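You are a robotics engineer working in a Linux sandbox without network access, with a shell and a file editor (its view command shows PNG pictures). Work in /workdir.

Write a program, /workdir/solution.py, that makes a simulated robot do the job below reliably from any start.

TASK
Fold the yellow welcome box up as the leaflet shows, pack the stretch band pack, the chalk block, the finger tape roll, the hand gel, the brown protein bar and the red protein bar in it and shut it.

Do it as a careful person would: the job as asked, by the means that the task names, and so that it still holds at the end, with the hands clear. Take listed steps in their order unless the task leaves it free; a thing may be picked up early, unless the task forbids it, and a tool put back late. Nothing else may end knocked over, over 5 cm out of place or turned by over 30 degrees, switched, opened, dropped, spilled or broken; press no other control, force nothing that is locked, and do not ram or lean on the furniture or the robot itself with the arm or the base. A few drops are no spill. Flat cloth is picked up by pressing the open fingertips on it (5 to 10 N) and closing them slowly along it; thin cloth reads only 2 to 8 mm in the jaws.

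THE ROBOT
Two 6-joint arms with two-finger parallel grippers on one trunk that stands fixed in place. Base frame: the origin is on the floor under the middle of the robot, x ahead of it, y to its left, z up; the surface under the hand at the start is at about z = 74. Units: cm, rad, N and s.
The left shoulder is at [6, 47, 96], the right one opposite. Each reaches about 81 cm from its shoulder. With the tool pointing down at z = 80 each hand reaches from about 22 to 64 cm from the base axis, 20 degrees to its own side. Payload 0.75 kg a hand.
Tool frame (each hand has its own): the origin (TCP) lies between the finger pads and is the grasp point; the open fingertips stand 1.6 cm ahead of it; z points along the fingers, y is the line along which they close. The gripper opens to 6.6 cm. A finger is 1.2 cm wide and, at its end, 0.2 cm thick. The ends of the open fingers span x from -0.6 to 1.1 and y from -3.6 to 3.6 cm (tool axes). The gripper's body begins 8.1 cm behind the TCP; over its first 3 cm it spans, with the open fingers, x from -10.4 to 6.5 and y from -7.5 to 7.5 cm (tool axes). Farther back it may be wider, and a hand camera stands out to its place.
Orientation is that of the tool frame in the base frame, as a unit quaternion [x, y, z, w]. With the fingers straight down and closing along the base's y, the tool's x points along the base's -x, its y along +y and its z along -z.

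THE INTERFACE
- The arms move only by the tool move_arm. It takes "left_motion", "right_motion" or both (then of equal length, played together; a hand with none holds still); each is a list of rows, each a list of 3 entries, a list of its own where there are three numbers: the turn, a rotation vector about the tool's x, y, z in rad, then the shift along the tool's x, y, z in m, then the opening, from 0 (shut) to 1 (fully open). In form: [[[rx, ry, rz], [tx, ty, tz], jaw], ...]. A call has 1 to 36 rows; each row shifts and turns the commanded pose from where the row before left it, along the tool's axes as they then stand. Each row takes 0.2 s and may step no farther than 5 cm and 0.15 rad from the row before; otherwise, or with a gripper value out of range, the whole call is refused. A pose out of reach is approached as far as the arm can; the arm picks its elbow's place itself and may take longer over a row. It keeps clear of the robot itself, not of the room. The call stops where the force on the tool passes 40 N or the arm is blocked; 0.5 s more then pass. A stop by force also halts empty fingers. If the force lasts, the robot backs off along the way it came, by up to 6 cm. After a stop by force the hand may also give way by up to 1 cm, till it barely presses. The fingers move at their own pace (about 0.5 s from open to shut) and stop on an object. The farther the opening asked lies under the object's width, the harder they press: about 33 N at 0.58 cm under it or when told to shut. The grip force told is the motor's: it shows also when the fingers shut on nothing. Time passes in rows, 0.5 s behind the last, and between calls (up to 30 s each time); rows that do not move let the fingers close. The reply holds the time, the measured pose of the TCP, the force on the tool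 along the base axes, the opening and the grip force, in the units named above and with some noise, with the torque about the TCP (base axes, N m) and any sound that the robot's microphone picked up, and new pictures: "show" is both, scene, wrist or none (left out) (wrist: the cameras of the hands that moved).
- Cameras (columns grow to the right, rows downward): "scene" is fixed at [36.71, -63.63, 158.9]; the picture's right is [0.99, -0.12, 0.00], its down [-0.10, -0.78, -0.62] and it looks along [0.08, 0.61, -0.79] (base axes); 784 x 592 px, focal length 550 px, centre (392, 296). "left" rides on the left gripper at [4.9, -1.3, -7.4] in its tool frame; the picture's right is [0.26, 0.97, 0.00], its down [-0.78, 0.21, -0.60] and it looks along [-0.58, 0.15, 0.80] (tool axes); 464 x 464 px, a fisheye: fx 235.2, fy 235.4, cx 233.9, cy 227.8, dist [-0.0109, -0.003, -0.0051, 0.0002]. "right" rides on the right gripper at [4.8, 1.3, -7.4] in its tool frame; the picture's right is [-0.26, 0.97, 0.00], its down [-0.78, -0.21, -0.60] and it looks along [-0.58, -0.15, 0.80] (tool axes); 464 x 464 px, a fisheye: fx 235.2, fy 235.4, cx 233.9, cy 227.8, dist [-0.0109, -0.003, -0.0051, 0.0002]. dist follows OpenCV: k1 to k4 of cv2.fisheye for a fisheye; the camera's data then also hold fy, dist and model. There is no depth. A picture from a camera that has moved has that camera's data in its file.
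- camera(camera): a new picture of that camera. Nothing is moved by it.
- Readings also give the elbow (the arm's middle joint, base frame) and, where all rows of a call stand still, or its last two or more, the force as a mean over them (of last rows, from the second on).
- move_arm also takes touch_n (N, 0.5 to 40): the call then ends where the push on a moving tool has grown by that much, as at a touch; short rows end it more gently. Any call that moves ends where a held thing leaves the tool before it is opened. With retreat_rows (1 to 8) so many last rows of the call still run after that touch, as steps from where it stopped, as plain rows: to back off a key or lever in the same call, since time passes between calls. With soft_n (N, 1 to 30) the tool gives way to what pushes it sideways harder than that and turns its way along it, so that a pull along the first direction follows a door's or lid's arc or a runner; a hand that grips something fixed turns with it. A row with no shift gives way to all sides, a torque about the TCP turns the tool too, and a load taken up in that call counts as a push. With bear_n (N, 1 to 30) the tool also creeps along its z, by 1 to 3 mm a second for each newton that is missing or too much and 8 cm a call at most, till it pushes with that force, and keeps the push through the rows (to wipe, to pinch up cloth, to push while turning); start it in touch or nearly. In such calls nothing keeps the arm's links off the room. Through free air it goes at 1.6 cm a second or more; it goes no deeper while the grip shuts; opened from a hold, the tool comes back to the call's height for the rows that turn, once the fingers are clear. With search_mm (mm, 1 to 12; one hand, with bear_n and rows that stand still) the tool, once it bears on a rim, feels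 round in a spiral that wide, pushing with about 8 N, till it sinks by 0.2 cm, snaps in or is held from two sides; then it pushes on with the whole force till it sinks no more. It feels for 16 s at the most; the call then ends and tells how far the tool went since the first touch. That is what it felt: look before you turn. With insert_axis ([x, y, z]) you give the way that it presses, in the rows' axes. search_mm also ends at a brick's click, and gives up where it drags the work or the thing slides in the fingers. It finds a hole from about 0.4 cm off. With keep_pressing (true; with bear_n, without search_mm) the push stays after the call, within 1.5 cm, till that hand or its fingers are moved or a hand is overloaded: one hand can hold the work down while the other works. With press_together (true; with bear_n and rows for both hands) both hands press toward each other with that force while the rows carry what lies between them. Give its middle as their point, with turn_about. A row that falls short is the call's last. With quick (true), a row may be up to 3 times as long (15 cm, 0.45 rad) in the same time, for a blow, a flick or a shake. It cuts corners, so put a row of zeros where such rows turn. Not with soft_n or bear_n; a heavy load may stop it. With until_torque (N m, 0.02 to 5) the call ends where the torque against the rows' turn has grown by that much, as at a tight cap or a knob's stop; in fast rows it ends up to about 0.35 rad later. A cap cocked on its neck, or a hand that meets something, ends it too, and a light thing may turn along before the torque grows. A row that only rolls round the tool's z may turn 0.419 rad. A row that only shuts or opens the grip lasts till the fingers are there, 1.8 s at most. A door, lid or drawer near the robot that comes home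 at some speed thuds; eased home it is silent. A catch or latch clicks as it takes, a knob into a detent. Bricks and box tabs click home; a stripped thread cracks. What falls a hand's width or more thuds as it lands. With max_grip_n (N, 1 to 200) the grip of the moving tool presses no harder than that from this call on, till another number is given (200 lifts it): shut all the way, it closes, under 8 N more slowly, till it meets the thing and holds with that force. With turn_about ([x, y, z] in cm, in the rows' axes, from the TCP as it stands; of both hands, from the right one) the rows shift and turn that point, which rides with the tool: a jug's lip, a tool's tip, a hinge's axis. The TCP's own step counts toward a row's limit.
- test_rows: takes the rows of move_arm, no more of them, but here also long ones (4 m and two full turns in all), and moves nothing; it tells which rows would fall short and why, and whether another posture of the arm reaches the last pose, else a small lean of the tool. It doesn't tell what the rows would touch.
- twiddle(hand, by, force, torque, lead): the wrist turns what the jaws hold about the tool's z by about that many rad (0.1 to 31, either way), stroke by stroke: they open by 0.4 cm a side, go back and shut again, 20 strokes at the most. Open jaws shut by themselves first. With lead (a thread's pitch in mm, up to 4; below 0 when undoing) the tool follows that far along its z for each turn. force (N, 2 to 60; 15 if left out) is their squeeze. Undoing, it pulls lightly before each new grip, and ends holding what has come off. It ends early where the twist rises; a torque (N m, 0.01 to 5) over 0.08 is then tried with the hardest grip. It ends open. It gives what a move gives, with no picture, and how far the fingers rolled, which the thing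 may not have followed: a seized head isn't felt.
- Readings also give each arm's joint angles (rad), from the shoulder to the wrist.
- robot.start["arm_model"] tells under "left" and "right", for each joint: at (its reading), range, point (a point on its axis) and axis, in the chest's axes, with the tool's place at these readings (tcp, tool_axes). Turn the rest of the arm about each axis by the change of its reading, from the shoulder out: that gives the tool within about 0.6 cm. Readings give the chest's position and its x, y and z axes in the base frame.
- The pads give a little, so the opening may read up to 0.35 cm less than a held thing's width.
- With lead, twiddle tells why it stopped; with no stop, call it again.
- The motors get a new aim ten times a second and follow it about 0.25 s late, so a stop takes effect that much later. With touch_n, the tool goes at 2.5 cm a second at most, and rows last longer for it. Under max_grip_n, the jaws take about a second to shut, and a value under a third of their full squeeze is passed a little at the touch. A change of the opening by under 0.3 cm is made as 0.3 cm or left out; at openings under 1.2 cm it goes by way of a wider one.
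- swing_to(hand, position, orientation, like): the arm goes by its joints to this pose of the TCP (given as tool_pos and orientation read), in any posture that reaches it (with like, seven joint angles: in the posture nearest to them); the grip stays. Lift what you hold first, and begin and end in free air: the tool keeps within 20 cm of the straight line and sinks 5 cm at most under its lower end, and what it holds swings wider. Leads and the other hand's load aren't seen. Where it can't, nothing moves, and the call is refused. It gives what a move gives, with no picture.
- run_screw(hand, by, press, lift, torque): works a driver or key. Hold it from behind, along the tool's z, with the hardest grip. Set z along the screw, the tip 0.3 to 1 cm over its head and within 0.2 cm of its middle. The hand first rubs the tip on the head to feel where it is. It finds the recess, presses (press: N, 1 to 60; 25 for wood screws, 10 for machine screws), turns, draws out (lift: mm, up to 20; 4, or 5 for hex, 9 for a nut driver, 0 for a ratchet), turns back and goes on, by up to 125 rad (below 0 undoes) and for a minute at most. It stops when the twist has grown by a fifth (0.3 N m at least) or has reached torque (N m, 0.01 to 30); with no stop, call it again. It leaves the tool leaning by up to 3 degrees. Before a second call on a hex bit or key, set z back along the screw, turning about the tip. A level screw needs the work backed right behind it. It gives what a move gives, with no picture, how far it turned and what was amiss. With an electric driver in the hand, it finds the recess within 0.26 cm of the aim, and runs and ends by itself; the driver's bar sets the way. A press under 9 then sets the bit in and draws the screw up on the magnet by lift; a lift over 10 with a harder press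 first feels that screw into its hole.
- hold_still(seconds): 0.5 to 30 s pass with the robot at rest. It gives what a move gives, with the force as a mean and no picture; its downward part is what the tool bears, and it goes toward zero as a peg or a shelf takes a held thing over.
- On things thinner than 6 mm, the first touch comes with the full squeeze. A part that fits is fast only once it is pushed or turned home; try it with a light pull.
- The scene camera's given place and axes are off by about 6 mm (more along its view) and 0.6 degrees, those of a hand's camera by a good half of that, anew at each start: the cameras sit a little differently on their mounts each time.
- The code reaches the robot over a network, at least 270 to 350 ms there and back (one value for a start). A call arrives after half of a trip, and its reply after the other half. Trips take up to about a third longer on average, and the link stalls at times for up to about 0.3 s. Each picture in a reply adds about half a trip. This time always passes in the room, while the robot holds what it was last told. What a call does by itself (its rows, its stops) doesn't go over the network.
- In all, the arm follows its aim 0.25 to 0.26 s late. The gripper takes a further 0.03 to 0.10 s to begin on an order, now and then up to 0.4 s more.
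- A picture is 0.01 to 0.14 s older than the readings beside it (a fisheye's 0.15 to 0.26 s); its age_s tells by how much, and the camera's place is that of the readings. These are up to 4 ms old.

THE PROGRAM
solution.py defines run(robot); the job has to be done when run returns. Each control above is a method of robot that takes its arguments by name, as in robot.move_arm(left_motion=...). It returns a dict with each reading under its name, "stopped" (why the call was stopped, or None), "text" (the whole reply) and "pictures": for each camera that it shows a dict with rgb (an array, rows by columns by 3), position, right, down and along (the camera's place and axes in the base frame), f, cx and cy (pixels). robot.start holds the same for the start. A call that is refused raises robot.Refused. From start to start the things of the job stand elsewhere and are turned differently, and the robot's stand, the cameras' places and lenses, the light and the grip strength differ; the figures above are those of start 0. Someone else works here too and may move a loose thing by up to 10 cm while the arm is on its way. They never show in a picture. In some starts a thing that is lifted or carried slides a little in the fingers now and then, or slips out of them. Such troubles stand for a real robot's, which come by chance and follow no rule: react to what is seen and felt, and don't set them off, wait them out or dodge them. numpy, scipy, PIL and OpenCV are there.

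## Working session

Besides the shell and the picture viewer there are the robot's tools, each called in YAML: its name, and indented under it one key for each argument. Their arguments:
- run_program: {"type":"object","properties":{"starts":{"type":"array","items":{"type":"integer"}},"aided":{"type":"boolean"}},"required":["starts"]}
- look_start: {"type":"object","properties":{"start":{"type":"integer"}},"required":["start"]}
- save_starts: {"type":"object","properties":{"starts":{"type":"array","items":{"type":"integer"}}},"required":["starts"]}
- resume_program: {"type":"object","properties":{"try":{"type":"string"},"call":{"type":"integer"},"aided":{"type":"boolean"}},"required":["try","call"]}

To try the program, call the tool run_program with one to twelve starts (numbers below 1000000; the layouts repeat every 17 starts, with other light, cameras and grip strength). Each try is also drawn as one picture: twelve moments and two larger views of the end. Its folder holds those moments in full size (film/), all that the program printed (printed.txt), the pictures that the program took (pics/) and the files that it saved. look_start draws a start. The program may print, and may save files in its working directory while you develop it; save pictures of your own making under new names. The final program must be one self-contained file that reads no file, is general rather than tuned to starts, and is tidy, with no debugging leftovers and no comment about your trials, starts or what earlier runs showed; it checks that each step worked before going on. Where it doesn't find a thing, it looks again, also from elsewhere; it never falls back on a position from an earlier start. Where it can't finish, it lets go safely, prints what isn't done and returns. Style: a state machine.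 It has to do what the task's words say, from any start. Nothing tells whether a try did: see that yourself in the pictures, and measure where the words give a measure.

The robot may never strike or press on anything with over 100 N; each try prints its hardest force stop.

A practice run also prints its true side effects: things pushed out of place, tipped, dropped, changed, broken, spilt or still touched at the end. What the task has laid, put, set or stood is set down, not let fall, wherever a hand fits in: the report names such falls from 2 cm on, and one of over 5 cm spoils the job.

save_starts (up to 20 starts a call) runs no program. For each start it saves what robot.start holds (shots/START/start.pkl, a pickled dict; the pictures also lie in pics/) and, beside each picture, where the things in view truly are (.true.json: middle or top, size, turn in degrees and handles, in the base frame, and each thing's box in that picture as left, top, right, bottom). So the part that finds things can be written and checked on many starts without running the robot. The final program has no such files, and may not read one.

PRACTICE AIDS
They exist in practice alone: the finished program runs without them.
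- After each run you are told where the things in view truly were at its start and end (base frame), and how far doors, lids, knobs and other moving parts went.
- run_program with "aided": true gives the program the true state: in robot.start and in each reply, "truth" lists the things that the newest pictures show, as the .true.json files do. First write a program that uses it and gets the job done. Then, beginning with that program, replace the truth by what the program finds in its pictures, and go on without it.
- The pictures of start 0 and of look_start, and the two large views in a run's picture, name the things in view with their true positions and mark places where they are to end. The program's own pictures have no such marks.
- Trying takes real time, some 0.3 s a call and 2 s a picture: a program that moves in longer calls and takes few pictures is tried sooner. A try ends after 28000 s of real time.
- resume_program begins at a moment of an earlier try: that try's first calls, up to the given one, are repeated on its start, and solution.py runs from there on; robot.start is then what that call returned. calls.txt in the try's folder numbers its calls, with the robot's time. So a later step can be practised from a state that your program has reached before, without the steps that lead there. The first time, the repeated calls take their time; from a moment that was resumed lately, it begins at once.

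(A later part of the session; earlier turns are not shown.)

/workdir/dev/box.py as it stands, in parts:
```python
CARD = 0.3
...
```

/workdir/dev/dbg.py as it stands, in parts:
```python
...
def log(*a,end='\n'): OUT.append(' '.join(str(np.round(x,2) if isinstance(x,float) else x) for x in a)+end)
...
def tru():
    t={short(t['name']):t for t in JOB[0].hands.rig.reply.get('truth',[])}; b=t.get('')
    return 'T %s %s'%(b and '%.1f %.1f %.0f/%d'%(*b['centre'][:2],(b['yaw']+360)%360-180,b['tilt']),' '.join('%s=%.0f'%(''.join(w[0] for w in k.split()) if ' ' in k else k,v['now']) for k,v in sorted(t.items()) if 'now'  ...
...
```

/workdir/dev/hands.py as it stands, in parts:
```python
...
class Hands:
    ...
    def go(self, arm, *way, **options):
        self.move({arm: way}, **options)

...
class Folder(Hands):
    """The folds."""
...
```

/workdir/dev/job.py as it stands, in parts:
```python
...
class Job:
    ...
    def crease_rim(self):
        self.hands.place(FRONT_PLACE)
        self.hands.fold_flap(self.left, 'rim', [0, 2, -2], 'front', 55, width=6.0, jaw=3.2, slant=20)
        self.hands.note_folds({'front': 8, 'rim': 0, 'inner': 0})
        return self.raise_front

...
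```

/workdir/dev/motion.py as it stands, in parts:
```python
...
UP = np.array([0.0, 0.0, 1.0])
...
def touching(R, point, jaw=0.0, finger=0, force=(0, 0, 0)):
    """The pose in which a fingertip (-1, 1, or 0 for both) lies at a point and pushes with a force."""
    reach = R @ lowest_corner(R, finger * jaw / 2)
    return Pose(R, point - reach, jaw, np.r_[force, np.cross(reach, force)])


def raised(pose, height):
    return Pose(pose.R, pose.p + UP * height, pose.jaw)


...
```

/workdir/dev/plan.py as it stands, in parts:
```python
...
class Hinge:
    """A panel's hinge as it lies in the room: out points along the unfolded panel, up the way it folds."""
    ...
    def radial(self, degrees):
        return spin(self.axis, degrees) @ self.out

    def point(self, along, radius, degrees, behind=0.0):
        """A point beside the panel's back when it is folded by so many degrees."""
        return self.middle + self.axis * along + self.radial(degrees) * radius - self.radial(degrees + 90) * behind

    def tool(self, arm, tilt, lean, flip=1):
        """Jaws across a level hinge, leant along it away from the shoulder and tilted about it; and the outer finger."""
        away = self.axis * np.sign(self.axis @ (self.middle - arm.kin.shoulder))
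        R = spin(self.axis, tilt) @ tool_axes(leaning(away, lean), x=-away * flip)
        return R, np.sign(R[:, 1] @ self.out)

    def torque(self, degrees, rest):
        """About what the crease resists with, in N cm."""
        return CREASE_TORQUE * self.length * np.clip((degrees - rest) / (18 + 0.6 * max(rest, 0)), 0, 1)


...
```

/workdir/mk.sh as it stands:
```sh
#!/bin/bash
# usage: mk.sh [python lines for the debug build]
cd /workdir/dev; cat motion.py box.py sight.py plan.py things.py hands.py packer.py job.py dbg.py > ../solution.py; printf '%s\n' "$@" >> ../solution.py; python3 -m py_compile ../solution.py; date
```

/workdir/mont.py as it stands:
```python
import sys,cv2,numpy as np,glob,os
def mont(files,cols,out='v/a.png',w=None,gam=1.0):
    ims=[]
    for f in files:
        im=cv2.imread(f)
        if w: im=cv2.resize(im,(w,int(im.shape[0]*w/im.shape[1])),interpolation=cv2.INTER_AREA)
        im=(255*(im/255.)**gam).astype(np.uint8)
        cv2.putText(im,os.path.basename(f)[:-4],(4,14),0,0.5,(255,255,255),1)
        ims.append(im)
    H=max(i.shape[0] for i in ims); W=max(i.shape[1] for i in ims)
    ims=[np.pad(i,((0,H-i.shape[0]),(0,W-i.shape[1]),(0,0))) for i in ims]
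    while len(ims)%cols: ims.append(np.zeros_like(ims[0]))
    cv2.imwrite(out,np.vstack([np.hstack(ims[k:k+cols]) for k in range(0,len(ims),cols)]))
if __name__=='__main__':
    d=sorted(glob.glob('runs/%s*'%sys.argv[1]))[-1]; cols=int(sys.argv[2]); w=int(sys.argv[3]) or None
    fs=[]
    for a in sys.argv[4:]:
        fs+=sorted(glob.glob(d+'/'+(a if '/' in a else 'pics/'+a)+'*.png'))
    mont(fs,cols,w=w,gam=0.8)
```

```bash
cd /workdir && grep -E 'RES|!!' runs/065*/dbg.txt | sed 's/  */ /g; s/ [fn][fb]*[es]=[0-9]*//g' | cut -c1-190
```

```text
RES 20 0 15 10 3.2 felt [0. 0.07 0.16] d0 [-0.19 0.48 -0.01] d1 [-0.28 -0.06 -0.33] ok T 36.3 -7.1 12/0 inner=3 rim=3
RES 10 0 15 10 3.2 felt [-0. -0. 0.1] d0 [-0.19 0.33 0.01] d1 [-0.17 -0.02 -0.31] ok T 36.3 -7.1 12/0 front=3 inner=2 rim=2
RES 4 0 15 10 3.2 felt [ 0. -0.02 0.1 ] d0 [-0.19 0.22 -0.01] d1 [-0.2 -0.03 -0.44] ok T 36.3 -7.1 12/0 front=2 inner=1 rim=1
RES 20 12 15 10 3.2 felt [-0. -0.11 0.14] d0 [-0.31 0.5 0. ] d1 [-0.33 -0.02 -0.25] ok T 36.3 -7.2 12/0 front=3 inner=2 rim=3
RES 10 12 15 10 3.2 felt [-0. -0.12 0.09] d0 [-0.3 0.35 0.02] d1 [-0.3 -0.06 -0.4 ] ok T 36.3 -7.3 11/0 front=3 inner=2 rim=2
RES 4 12 15 10 3.2 felt [-0. -0.16 0.11] d0 [-0.29 0.12 -0.03] d1 [-0.3 -0.07 -0.39] ok T 36.3 -7.3 11/0 front=3 inner=1 rim=1
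RES 20 25 15 10 3.2 felt [ 0. -0.21 0.15] d0 [-0.46 0.4 -0.03] d1 [-0.52 -0.01 -0.29] ok T 36.3 -7.3 11/0 front=3 inner=2 rim=2
RES 10 25 15 10 3.2 felt [-0. -0.33 0.09] d0 [-0.42 0.16 -0.02] d1 [-0.45 -0.08 -0.38] ok T 36.4 -7.5 10/0 front=3 inner=2 rim=2
RES 4 25 15 10 3.2 felt [-0. -0.4 0.07] d0 [-0.42 0.27 -0.03] d1 [-0.46 -0.02 -0.42] ok T 36.4 -7.5 10/0 front=3 inner=1 rim=1
RES 20 0 5 10 3.2 felt [-0. -0.46 0.15] d0 [-0.31 -0.07 0.01] d1 [-0.34 -0.1 -0.31] ok T 36.4 -7.6 10/0 front=3 inner=2 rim=3
RES 10 0 5 10 3.2 felt [ 0. -0.46 0.11] d0 [-0.32 -0.07 0. ] d1 [-0.3 -0.06 -0.49] ok T 36.4 -7.6 10/0 front=3 inner=1 rim=2
RES 4 0 5 10 3.2 felt [ 0. -0.45 0.16] d0 [-0.35 -0.1 -0.01] d1 [-0.36 -0.06 -0.36] ok T 36.4 -7.6 9/0 front=2 inner=2 rim=2
RES 20 12 5 10 3.2 felt [-0. -0.48 0.16] d0 [-0.31 -0.05 -0. ] d1 [-0.28 -0.08 -0.31] ok T 36.4 -7.6 9/0 front=3 inner=2 rim=2
RES 10 12 5 10 3.2 felt [ 0. -0.5 0.11] d0 [-0.45 -0.09 -0. ] d1 [-0.44 -0.07 -0.39] ok T 36.4 -7.6 9/0 front=3 inner=1 rim=1
RES 4 12 5 10 3.2 felt [-0. -0.54 0.17] d0 [-0.41 -0.13 -0.09] d1 [-0.42 -0.08 -0.52] ok T 36.4 -7.7 9/0 front=2 inner=1 rim=1
RES 20 25 5 10 3.2 felt [-0. -0.54 0.18] d0 [-0.58 -0.06 -0.03] d1 [-0.59 -0.1 -0.42] ok T 36.4 -7.7 9/0 front=3 inner=2 rim=2
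RES 10 25 5 10 3.2 felt [ 0. -0.63 0.09] d0 [-0.41 -0.13 0.02] d1 [-0.44 -0.13 -0.39] ok T 36.4 -7.8 8/0 front=3 inner=1 rim=2
RES 4 25 5 10 3.2 felt [-0. -0.65 0.15] d0 [-0.47 -0.12 -0.04] d1 [-0.49 -0.12 -0.51] ok T 36.4 -7.8 8/0 front=2 inner=1 rim=2
RES 20 0 15 10 6.6 felt [ 0. -0.65 0.24] d0 [-0.45 0.21 -0.14] d1 [-0.44 -0.05 -0.38] ok T 36.4 -7.8 8/0 front=3 inner=3 rim=3
RES 20 0 22 10 3.2 felt [-0. -0.61 0.17] d0 [-0.45 0.29 -0.01] d1 [-0.46 -0.09 -0.32] ok T 36.4 -7.8 8/0 front=3 inner=2 rim=2
RES 30 0 15 10 3.2 felt [-0. -0.62 0.23] d0 [-0.5 0.21 -0.04] d1 [-0.54 -0.14 -0.27] ok T 36.4 -7.8 8/0 front=3 inner=3 rim=3
!! #258 STOP stopped in row 6 (left hand): the force on the tool passed its limit at 42 N (the readings are from after the stop); the commanded
RES 30 20 15 10 3.2 felt [ 0. -0.38 -0.04] d0 [0. 0. 0.] d1 [-3.4 -2.94 1.68] SLIP T 36.5 -8.0 7/0
```

```bash
cd /workdir && cat > dev/x1.py <<'E'
class Halt(Exception): pass
def start_flap(h, arm, name, along, tilt, lean, flip, width, jaw, thrust):
    hinge=Hinge(h.box,name); Rt,outer=hinge.tool(arm,-tilt,lean,flip); L=arm
    def pose(angle, push, outside=0.0, down=0.0):
        lift = hinge.radial(angle + 90) * hinge.torque(angle, 0) / width * (push > 0)
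        force = lift - hinge.radial(angle) * push - UP * down
        return touching(Rt, hinge.point(along, width + outside, angle, CARD / 2), jaw, outer, force)
    h.rig.go(L, raised(pose(0, 0, 1.2), 0.7),pose(0, 0, 1.2, 3), pose(0, 5, -0.15, 3), step=0.7, rest=1)
    miss = L.p - pose(0, 0).p; felt = miss - hinge.axis * (miss @ hinge.axis); hinge.middle = hinge.middle + felt
    h.rig.go(L,pose(0, 0, 0.5, 3), pose(0, 0, 0.5, 15), pose(0, thrust, 0, 15),step=0.7)
    for a in (4,9,14,20,25,30,36):
        h.rig.go(L,pose(a,thrust),step=1.2,show='both'); log('RES',a,(L.p-L.aim[1])@h.box.R,L.force@h.box.R,tru())
    raise Halt
Folder.start_flap=start_flap
def SCRIPT(job):
    try: job.crease_rim()
    except Halt: pass
E
./mk.sh "RESUME=('064_start106','crease_rim')" "$(cat dev/x1.py)"
```

```text
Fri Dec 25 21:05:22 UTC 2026
```

resume_program:
  try: "064_start106"
  call: 167
  aided: true

```text
start 106: the program ran to its end; ended at 495 s after 15 calls; force stops 1, the hardest at 42 N; side effects: wb box front is still touched; picture: runs/066_start106/film.png
truly, at the start (base frame, cm): yellow welcome box middle [41.6, -0.7, 74.1], turned -153.0 degrees; stretch band pack middle [45.7, 34.3, 75.0], turned 7.0 degrees; yellow welcome box inside top [41.7, -0.9, 74.3], turned -153.0 degrees; chalk block middle [45.3, 26.7, 75.1], turned -86.0 degrees; finger tape roll middle [56.2, 34.0, 75.2], turned -110.0 degrees; hand gel middle [54.9, 24.8, 75.0], turned -5.0 degrees; brown protein bar middle [32.7, 25.2, 74.9], turned 7.0 degrees; red protein bar middle [34.0, 33.0, 74.9], turned -22.0 degrees; yellow welcome box right front ear middle [24.6, 3.3, 74.1], turned to -0.0 degrees (shut 90.0, open 0.0); yellow welcome box front wall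 middle [36.5, 9.5, 74.1], turned to -0.0 degrees (shut 90.0, open 0.0); yellow welcome box wall top middle [35.1, 12.2, 74.1], turned to -0.0 degrees (shut 90.0, open 0.0); yellow welcome box right side middle [29.6, -6.7, 74.1], turned to 0.0 degrees (shut 90.0, open 0.0); yellow welcome box inner wall middle [33.8, 15.0, 74.1], turned to -0.0 degrees (shut 90.0, open 0.0); yellow welcome box right back ear middle [34.7, -16.8, 74.1], turned to 0.0 degrees (shut 90.0, open 0.0); yellow welcome box left front ear middle [48.6, 15.3, 74.1], turned to -0.0 degrees (shut 90.0, open 0.0); yellow welcome box back wall middle [46.8, -10.9, 74.1], turned to -0.0 degrees (shut 90.0, open 0.0)
truly, at the end (base frame, cm): yellow welcome box middle [37.0, -7.4, 74.2], turned -167.0 degrees; stretch band pack middle [45.7, 34.3, 75.0], turned 7.0 degrees; chalk block middle [45.3, 26.7, 75.1], turned -86.0 degrees; finger tape roll middle [56.2, 34.0, 75.2], turned -110.0 degrees; hand gel middle [54.9, 24.8, 75.0], turned -5.0 degrees; brown protein bar middle [32.7, 25.2, 74.9], turned 7.0 degrees; red protein bar middle [34.0, 33.0, 74.9], turned -22.0 degrees; yellow welcome box front wall middle [34.4, 3.7, 74.1], turned to -0.0 degrees (shut 90.0, open 0.0); yellow welcome box wall top middle [33.7, 6.7, 74.2], turned to 1.0 degrees (shut 90.0, open 0.0); yellow welcome box inner wall middle [33.0, 9.6, 74.3], turned to 1.1 degrees (shut 90.0, open 0.0); yellow welcome box left front ear middle [42.9, 2.6, 77.2], turned to 88.4 degrees (shut 90.0, open 0.0); yellow welcome box right front ear middle [27.3, -1.1, 77.1], turned to 88.6 degrees (shut 90.0, open 0.0); yellow welcome box left side middle [47.6, -4.9, 76.9], turned to 84.9 degrees (shut 90.0, open 0.0); yellow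 welcome box right side middle [26.4, -10.0, 76.9], turned to 85.0 degrees (shut 90.0, open 0.0); yellow welcome box left back ear middle [46.7, -13.7, 77.2], turned to 89.3 degrees (shut 90.0, open 0.0); yellow welcome box right back ear middle [31.2, -17.4, 77.1], turned to 89.5 degrees (shut 90.0, open 0.0)
truly, parts that move: yellow welcome box right front ear turns from 90 (shut) to 0 (open) degrees: -0 at the start, -0 to 88.7 on the way, 88.6 at the end; yellow welcome box front wall turns from 90 (shut) to 0 (open) degrees: -0 at the start, -0 to 0.1 on the way, -0 at the end; yellow welcome box wall top turns from 90 (shut) to 0 (open) degrees: -0 at the start, -0 to 1 on the way, 1 at the end; yellow welcome box right side turns from 90 (shut) to 0 (open) degrees: 0 at the start, 0 to 85.1 on the way, 85 at the end; yellow welcome box inner wall turns from 90 (shut) to 0 (open) degrees: -0 at the start, -0.3 to 1.1 on the way, 1.1 at the end; yellow welcome box right back ear turns from 90 (shut) to 0 (open) degrees: 0 at the start, 0 to 89.7 on the way, 89.5 at the end; yellow welcome box left front ear turns from 90 (shut) to 0 (open) degrees: -0 at the start, -0 to 88.5 on the way, 88.4 at the end; yellow welcome box back wall turns from 90 (shut) to 0 (open) degrees: -0 at the start, -0 to 0.1 on the way, 0.1 at the end
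#176 STOP stopped in row 2 (left hand): the force on the tool passed its limit at 42 N (the readings are from after the stop); the commanded
```

```bash
cd /workdir && grep -E 'RES|!!' runs/066*/dbg.txt | sed 's/  */ /g; s/ [fn][fb]*[es]=[0-9]*//g' | cut -c1-190; ls runs/066*/pics | grep left.png | tail -8
```

```text
!! #176 STOP stopped in row 2 (left hand): the force on the tool passed its limit at 42 N (the readings are from after the stop); the commanded
RES 4 [0. 0. 0.] [ 0.37 -3.78 -1. ] T 36.3 -7.0 12/0
RES 9 [-0.23 -1.15 0.37] [ 0.21 0.47 -3. ] T 37.0 -7.5 13/0 inner=1 rim=1
RES 14 [-0.33 -1.61 0.68] [ 1.71 -0.59 -3.2 ] T 37.0 -7.5 13/0 inner=1 rim=1
RES 20 [-0.64 -1.64 0.68] [ 0.31 0.44 -5. ] T 37.0 -7.4 13/0 inner=1 rim=1
RES 25 [-0.83 -1.66 0.59] [ 0.24 0.15 -4.1 ] T 37.0 -7.4 13/0 inner=1 rim=1
RES 30 [-0.84 -1.64 0.53] [ 0.46 0.2 -4.5 ] T 37.0 -7.4 13/0 inner=1 rim=1
RES 36 [-0.93 -1.44 0.51] [ 0.2 -0.04 -4.9 ] T 37.0 -7.4 13/0 inner=1 rim=1
216_left.png
220_left.png
221_left.png
222_left.png
223_left.png
224_left.png
225_left.png
226_left.png
```

```bash
cd /workdir && sed -i 's/pose(0, 0, 0.5, 15), pose(0, thrust, 0, 15)/pose(0, 0, 0.5, 9), pose(0, thrust, 0, 9)/' dev/x1.py && ./mk.sh "RESUME=('064_start106','crease_rim')" "$(cat dev/x1.py)"
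```

```text
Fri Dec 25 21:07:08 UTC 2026
```

resume_program:
  try: "064_start106"
  call: 167
  aided: true

```text
start 106: the program ran to its end; ended at 495 s after 15 calls; force stops 0; side effects: wb box front is still touched; picture: runs/067_start106/film.png
truly, at the start (base frame, cm): yellow welcome box middle [41.6, -0.7, 74.1], turned -153.0 degrees; stretch band pack middle [45.7, 34.3, 75.0], turned 7.0 degrees; yellow welcome box inside top [41.7, -0.9, 74.3], turned -153.0 degrees; chalk block middle [45.3, 26.7, 75.1], turned -86.0 degrees; finger tape roll middle [56.2, 34.0, 75.2], turned -110.0 degrees; hand gel middle [54.9, 24.8, 75.0], turned -5.0 degrees; brown protein bar middle [32.7, 25.2, 74.9], turned 7.0 degrees; red protein bar middle [34.0, 33.0, 74.9], turned -22.0 degrees; yellow welcome box right front ear middle [24.6, 3.3, 74.1], turned to -0.0 degrees (shut 90.0, open 0.0); yellow welcome box front wall middle [36.5, 9.5, 74.1], turned to -0.0 degrees (shut 90.0, open 0.0); yellow welcome box wall top middle [35.1, 12.2, 74.1], turned to -0.0 degrees (shut 90.0, open 0.0); yellow welcome box right side middle [29.6, -6.7, 74.1], turned to 0.0 degrees (shut 90.0, open 0.0); yellow welcome box inner wall middle [33.8, 15.0, 74.1], turned to -0.0 degrees (shut 90.0, open 0.0); yellow welcome box right back ear middle [34.7, -16.8, 74.1], turned to 0.0 degrees (shut 90.0, open 0.0); yellow welcome box left front ear middle [48.6, 15.3, 74.1], turned to -0.0 degrees (shut 90.0, open 0.0); yellow welcome box back wall middle [46.8, -10.9, 74.1], turned to -0.0 degrees (shut 90.0, open 0.0)
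truly, at the end (base frame, cm): yellow welcome box middle [36.4, -7.2, 74.2], turned -168.0 degrees; stretch band pack middle [45.7, 34.3, 75.0], turned 7.0 degrees; chalk block middle [45.3, 26.7, 75.1], turned -86.0 degrees; finger tape roll middle [56.2, 34.0, 75.2], turned -110.0 degrees; hand gel middle [54.9, 24.8, 75.0], turned -5.0 degrees; brown protein bar middle [32.7, 25.2, 74.9], turned 7.0 degrees; red protein bar middle [34.0, 33.0, 74.9], turned -22.0 degrees; yellow welcome box front wall middle [33.9, 4.0, 74.1], turned to 0.2 degrees (shut 90.0, open 0.0); yellow welcome box wall top middle [33.3, 7.0, 74.1], turned to 0.4 degrees (shut 90.0, open 0.0); yellow welcome box inner wall middle [32.6, 10.0, 74.2], turned to -0.3 degrees (shut 90.0, open 0.0); yellow welcome box left front ear middle [42.4, 2.8, 77.1], turned to 88.5 degrees (shut 90.0, open 0.0); yellow welcome box right front ear middle [26.8, -0.7, 77.1], turned to 88.6 degrees (shut 90.0, open 0.0); yellow welcome box left side middle [47.0, -4.8, 76.9], turned to 84.9 degrees (shut 90.0, open 0.0); yellow welcome box right side middle [25.7, -9.5, 76.9], turned to 85.0 degrees (shut 90.0, open 0.0); yellow welcome box left back ear middle [46.0, -13.6, 77.2], turned to 89.4 degrees (shut 90.0, open 0.0); yellow welcome box right back ear middle [30.4, -17.0, 77.2], turned to 89.6 degrees (shut 90.0, open 0.0)
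truly, parts that move: yellow welcome box right front ear turns from 90 (shut) to 0 (open) degrees: -0 at the start, -0 to 88.7 on the way, 88.6 at the end; yellow welcome box front wall turns from 90 (shut) to 0 (open) degrees: -0 at the start, -0 to 0.2 on the way, 0.2 at the end; yellow welcome box wall top turns from 90 (shut) to 0 (open) degrees: -0 at the start, -0 to 10.7 on the way, 0.4 at the end; yellow welcome box right side turns from 90 (shut) to 0 (open) degrees: 0 at the start, 0 to 85.1 on the way, 85 at the end; yellow welcome box inner wall turns from 90 (shut) to 0 (open) degrees: -0 at the start, -0.4 to 10.5 on the way, -0.3 at the end; yellow welcome box right back ear turns from 90 (shut) to 0 (open) degrees: 0 at the start, 0 to 89.7 on the way, 89.6 at the end; yellow welcome box left front ear turns from 90 (shut) to 0 (open) degrees: -0 at the start, -0 to 88.5 on the way, 88.5 at the end; yellow welcome box back wall turns from 90 (shut) to 0 (open) degrees: -0 at the start, -0 to 0.1 on the way, 0.1 at the end
```

```bash
cd /workdir && grep -E 'RES|!!' runs/067*/dbg.txt | sed 's/  */ /g; s/ [fn][fb]*[es]=[0-9]*//g' | cut -c1-190; python3 mont.py 067 4 400 220_left 221_left 222_left 223_left 224_left 225_left 226_left 222_scene
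```

```text
RES 4 [-0.39 -0.12 -0.32] [-0.01 9.85 -4.3 ] T 36.4 -7.1 12/0 rim=1
RES 9 [-0.38 -0.1 -0.2 ] [ 0.08 14.34 -4.8 ] T 36.4 -7.1 12/0 inner=4 rim=4
RES 14 [-0.4 -0.13 -0.22] [ 0.01 15.79 -2.6 ] T 36.4 -7.1 12/0 inner=7 rim=7
RES 20 [-0.39 -0.16 -0.08] [-0.83 16.19 -2.3 ] T 36.4 -7.2 12/0 inner=10 rim=11
RES 25 [-1.22 -2. 1.14] [ 0.49 -0.11 -2.8 ] T 36.4 -7.2 12/0
RES 30 [-1.42 -2.11 1.04] [ 1.49 -0.65 -3.5 ] T 36.4 -7.2 12/0
RES 36 [-1.36 -1.83 0.8 ] [-0.29 0.99 -4. ] T 36.4 -7.2 12/0
```

View /workdir/v/a.png

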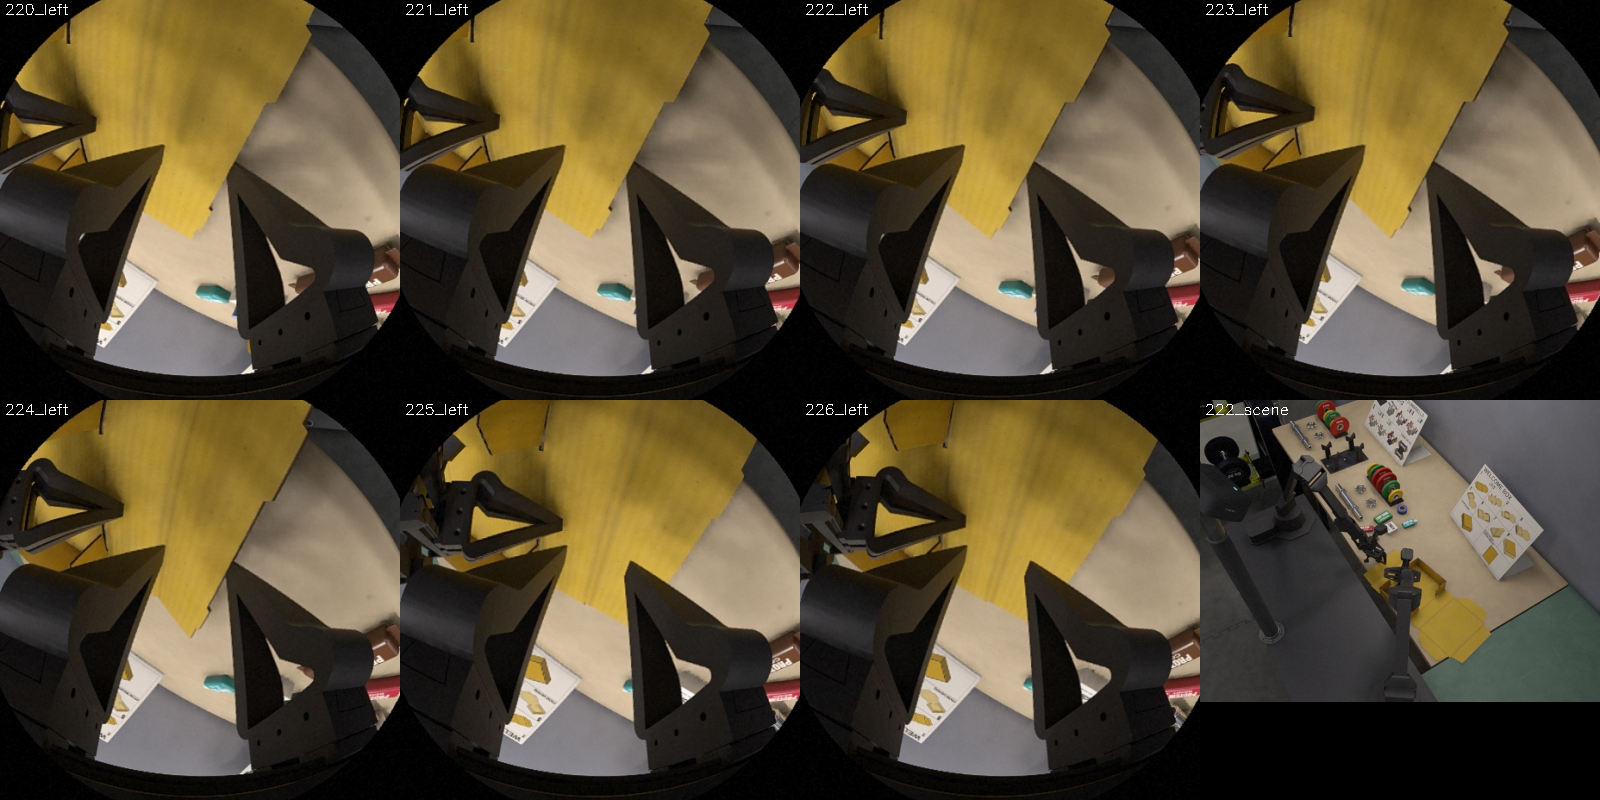

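```bash
cd /workdir && cat mk.sh && wc -l dev/*.py && cat dev/motion.py
```

```text
#!/bin/bash
# usage: mk.sh [python lines for the debug build]
cd /workdir/dev; cat motion.py box.py sight.py plan.py things.py hands.py packer.py job.py dbg.py > ../solution.py; printf '%s\n' "$@" >> ../solution.py; python3 -m py_compile ../solution.py; date
    73 dev/base0.py
   122 dev/box.py
   104 dev/dbg.py
    27 dev/e1.py
    35 dev/e10.py
    29 dev/e11.py
    20 dev/e12.py
    11 dev/e2.py
    24 dev/e3.py
     7 dev/e4.py
    11 dev/e5.py
    17 dev/e6.py
    12 dev/e7.py
    13 dev/e8.py
    20 dev/e9.py
   483 dev/hands.py
   207 dev/hands_old1.py
   273 dev/hands_old2.py
   321 dev/hands_old3.py
   390 dev/hands_old4.py
   197 dev/job.py
    24 dev/kin0.py
   271 dev/motion.py
    72 dev/p1.py
   110 dev/packer.py
   175 dev/plan.py
    70 dev/prim0.py
   233 dev/sight.py
    71 dev/things.py
    17 dev/x1.py
  3439 total
from collections import namedtuple
from functools import cached_property
from itertools import combinations, product
from types import MappingProxyType

import numpy as np
import cv2
from scipy.optimize import least_squares
from scipy.spatial.transform import Rotation

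UP = np.array([0.0, 0.0, 1.0])
TABLE = 74.0
FULL_OPENING = 6.6


class Setback(Exception):
    """A step did not go as planned and may be tried again."""


def unit(v):
    v = np.asarray(v, float)
    return v / max(np.linalg.norm(v), 1e-12)


def level(v):
    return unit([v[0], v[1], 0.0])


def rot(v):
    return cv2.Rodrigues(np.asarray(v, float))[0]


def rotvec(R):
    return Rotation.from_matrix(R).as_rotvec()


def spin(axis, degrees):
    return rot(unit(axis) * np.radians(degrees))


def leaning(toward, degrees):
    """Direction that points down, leant by so many degrees toward a level direction."""
    a = np.radians(degrees)
    return level(toward) * np.sin(a) - UP * np.cos(a)


def tool_axes(z, x=None, y=None):
    """Tool orientation with the fingers along z and its x (or y) axis as near as may be to the one given."""
    z = unit(z)
    if x is None:
        x = np.cross(y, z)
    x = unit(x - z * np.dot(x, z))
    return np.stack([x, np.cross(z, x), z], 1)


Pose = namedtuple('Pose', 'R p jaw load', defaults=(None, None, None, np.zeros(6)))


def lowest_corner(R, y=0.0):
    """The lowest point of a fingertip's end, in the tool's axes."""
    return np.array([0.42 - 0.52 * np.clip(R[2, 0] / 0.1, -1, 1), y, 1.6])


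def touching(R, point, jaw=0.0, finger=0, force=(0, 0, 0)):
    """The pose in which a fingertip (-1, 1, or 0 for both) lies at a point and pushes with a force."""
    reach = R @ lowest_corner(R, finger * jaw / 2)
    return Pose(R, point - reach, jaw, np.r_[force, np.cross(reach, force)])


def raised(pose, height):
    return Pose(pose.R, pose.p + UP * height, pose.jaw)


class Kinematics:
    JOINTS = [0, 1, 3, 4, 5, 6]
    WEIGHT = np.array([1, 1, 1, 20, 20, 20.0])

    def __init__(self, model, chest):
        j = self.JOINTS
        self.q0 = np.array(model['at'])[j]
        self.limits = np.array(model['range'])[j]
        self.points = np.array(model['point'])[j] + chest
        self.axes = np.array([unit(a) for a in np.array(model['axis'])[j]])
        self.p0 = np.array(model['tcp']) + chest
        self.R0 = Rotation.from_matrix(np.array(model['tool_axes']).T).as_matrix()
        self.shoulder = self.points[1]

    def chain(self, q):
        R, t, axes, points = np.eye(3), np.zeros(3), [], []
        for a, c, dq in zip(self.axes, self.points, q - self.q0):
            axes.append(R @ a)
            points.append(R @ c + t)
            r = rot(a * dq)
            t = R @ (c - r @ c) + t
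            R = R @ r
        return R @ self.R0, R @ self.p0 + t, np.array(axes), np.array(points)

    def forward(self, q):
        return self.chain(q)[:2]

    def jacobian(self, q):
        _, p, axes, points = self.chain(q)
        return np.vstack([np.cross(axes, p - points).T, axes.T])

    def inverse(self, R, p, q):
        """Joint angles near q for a tool pose, and how far they miss it."""
        q = np.array(q, float)
        for _ in range(40):
            R1, p1, axes, points = self.chain(q)
            e = np.r_[p - p1, cv2.Rodrigues(R @ R1.T)[0].ravel()] * self.WEIGHT
            if np.linalg.norm(e) < 2e-3:
                break
            J = np.vstack([np.cross(axes, p1 - points).T, axes.T]) * self.WEIGHT[:, None]
            d = np.linalg.solve(J.T @ J + 0.1 * np.eye(6), J.T @ e)
            q = np.clip(q + d * min(1.0, 0.4 / np.abs(d).max()), self.limits[:, 0], self.limits[:, 1])
        return q, float(np.linalg.norm(e))

    def solve(self, R, p):
        """Joint angles for a tool pose in the usual posture, elbow up and wrist bent down."""
        x, y, _ = p - R[:, 2] * 20 - self.shoulder
        return self.inverse(R, p, [np.arctan2(y, x) * self.axes[0, 2], 0.6, 1.0, 0.0, 1.3, 0.0])


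class Arm:
    """One arm. Rows are planned in joint space, so that sag and friction lag can be made up for."""
    FRICTION = np.array([5.4, 12.5, 6.8, 2.5, 1.5, 4.0]) / 1000
    SAG = np.array([0.0, 22.0, 9.0, 0.0, 0.0, 0.0]) / 1000
    STIFFNESS = np.array([70, 285, 165, 40, 60, 15.0]) * 100

    def __init__(self, name, reading):
        self.name = name
        self.kin = Kinematics(reading['arm_model'][name], np.array(reading['chest position']))
        self.offset = np.zeros(6)
        self.camera_shift, self.camera_turn, self.table_tint = np.zeros(3), np.eye(3), None
        self.read(reading)
        self.jaw = self.opening
        self.load = np.zeros(6)
        self.sense = np.zeros(6)
        self.bias = np.zeros(6)
        self.q = self.q_now
        self.aim = self.command = (self.R, self.p)
        self.lost = True

    def read(self, reading):
        n = self.name
        self.told = Rotation.from_quat(reading[n + '_orientation']).as_matrix(), np.array(reading[n + '_tool_pos'], float)
        self.opening = reading[n + '_opening']
        self.force = np.array(reading.get(n + '_mean force', reading[n + '_wrist_force']), float)
        joints = np.array(reading[n + '_joint angles'])[Kinematics.JOINTS]
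        self.q_now = self.kin.inverse(*self.told, joints)[0] + self.offset
        self.R, self.p = self.kin.forward(self.q_now)

    def view(self, picture):
        """A picture of this arm's camera, put where the camera truly is."""
        view = View(picture)
        R, p = self.told
        view.eye = self.p + self.R @ ((view.eye - p) @ R + self.camera_shift)
        view.R = self.R @ self.camera_turn @ R.T @ view.R
        return view

    def give(self, q, load):
        return self.kin.jacobian(q).T @ load / self.STIFFNESS

    def lead(self, q, p):
        """What has to be added to joint angles q for the arm to come to rest at them, bearing its load."""
        weight = np.ones(6)
        weight[1] = np.linalg.norm((p - self.kin.shoulder)[:2]) / 55
        return weight * (self.FRICTION * self.sense - self.SAG) + self.give(q, self.load) + self.bias - self.offset

    def rebase(self):
        """Take the pose that is read as the one aimed at, with the command left as it is."""
        q_command = self.kin.inverse(*self.command, self.q_now)[0]
        self.bias += q_command - self.q_now - self.lead(self.q_now, self.p)
        self.q, self.aim = self.q_now, (self.R, self.p)

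    def rows(self, way, step, turn):
        """Rows that lead through poses; what a pose leaves open stays as it is."""
        out = []
        for R1, p1, jaw1, load1 in way:
            (R0, p0), jaw0, load0 = self.aim, self.jaw, self.load
            R1 = R0 if R1 is None else R1
            p1 = p0 if p1 is None else np.asarray(p1, float)
            jaw1 = jaw0 if jaw1 is None else jaw1
            w = rotvec(R0.T @ R1)
            n = 1 + int(max(np.linalg.norm(p1 - p0) / step, np.linalg.norm(w) / turn, np.linalg.norm((load1 - load0)[:3]) / 6))
            for t in np.arange(1, n + 1) / n:
                R, p = R0 @ rot(w * t), p0 + (p1 - p0) * t
                q = self.kin.inverse(R, p, self.q)[0]
                self.sense = np.clip(self.sense + (q - self.q) / 0.002, -1, 1)
                self.bias = self.bias * np.exp(-np.linalg.norm(p - self.aim[1]) / 10)
                self.q, self.aim = q, (R, p)
                self.jaw, self.load = jaw0 + (jaw1 - jaw0) * t, load0 + (load1 - load0) * t
                out += self.rows_to(*self.kin.forward(q + self.lead(q, p)))
        return out

    def rows_to(self, R, p):
        Rc, pc = self.command
        w = rotvec(Rc.T @ R)
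        n = int(max(np.linalg.norm(p - pc) / 4.9, np.linalg.norm(w) / 0.145)) + 1
        out = []
        for k in range(n):
            shift = (Rc @ rot(w * k / n)).T @ (p - pc) / n / 100
            out.append([(w / n).tolist(), shift.tolist(), float(np.clip(self.jaw / FULL_OPENING, 0, 1))])
        self.command = (R, p)
        return out


class Rig:
    """Both arms behind one robot interface."""

    def __init__(self, robot):
        self.robot = robot
        self.reply = robot.start
        self.left, self.right = Arm('left', robot.start), Arm('right', robot.start)
        self.arms = (self.left, self.right)
        self.clicks = 0

    def take(self, reply):
        self.reply = reply
        self.clicks += str(reply.get('heard')).count('click')
        for arm in self.arms:
            arm.read(reply)
        return reply

    def swing(self, arm, R, p, q=None):
        """Go to a pose by the joints; after this the commanded pose is known exactly."""
        q = arm.kin.inverse(R, p, arm.q_now if q is None else q)[0] - arm.offset
        R, p = arm.kin.forward(q)
        self.take(self.robot.swing_to(hand=arm.name, position=[float(c) for c in p],
                                      orientation=Rotation.from_matrix(R).as_quat().tolist(),
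                                      like=np.insert(q, 2, 0.0).tolist()))
        arm.command, arm.lost = (R, p), False
        arm.sense = np.sign(q + arm.offset - arm.q)
        arm.rebase()

    def move(self, ways, step=3.5, turn=0.12, rest=0, show=None, **options):
        """Run {arm: waypoints} together. Returns False if the robot stopped the motion."""
        plans = {arm: arm.rows(way, step, turn) for arm, way in ways.items()}
        length = max(len(rows) for rows in plans.values()) + rest
        for arm, rows in plans.items():
            rows += [[[0, 0, 0], [0, 0, 0], rows[-1][2]]] * (length - len(rows))
        for first in range(0, length, 36):
            call = {arm.name + '_motion': rows[first:first + 36] for arm, rows in plans.items()}
            if show and first + 36 >= length:
                call['show'] = show
            reply = self.take(self.robot.move_arm(**call, **options))
            if reply['stopped'] or 'out of reach' in reply['text']:
                for arm in plans:
                    arm.command, arm.lost, arm.load = arm.told, True, np.zeros(6)
                    arm.rebase()
                return False
        return True

    def go(self, arm, *way, **options):
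        return self.move({arm: way}, **options)

    def settle(self, arm, tolerance=0.12, tries=2):
        """Work off what is left of the position error, in free air."""
        R, p = arm.aim
        for _ in range(tries):
            if np.linalg.norm(arm.p - p) < tolerance:
                break
            arm.rebase()
            self.go(arm, Pose(R, p))

    def wait(self, seconds):
        self.take(self.robot.hold_still(seconds=seconds))

    def picture(self, arm):
        self.go(arm, Pose(load=arm.load), show='wrist')
        return self.reply['pictures'][arm.name]
```

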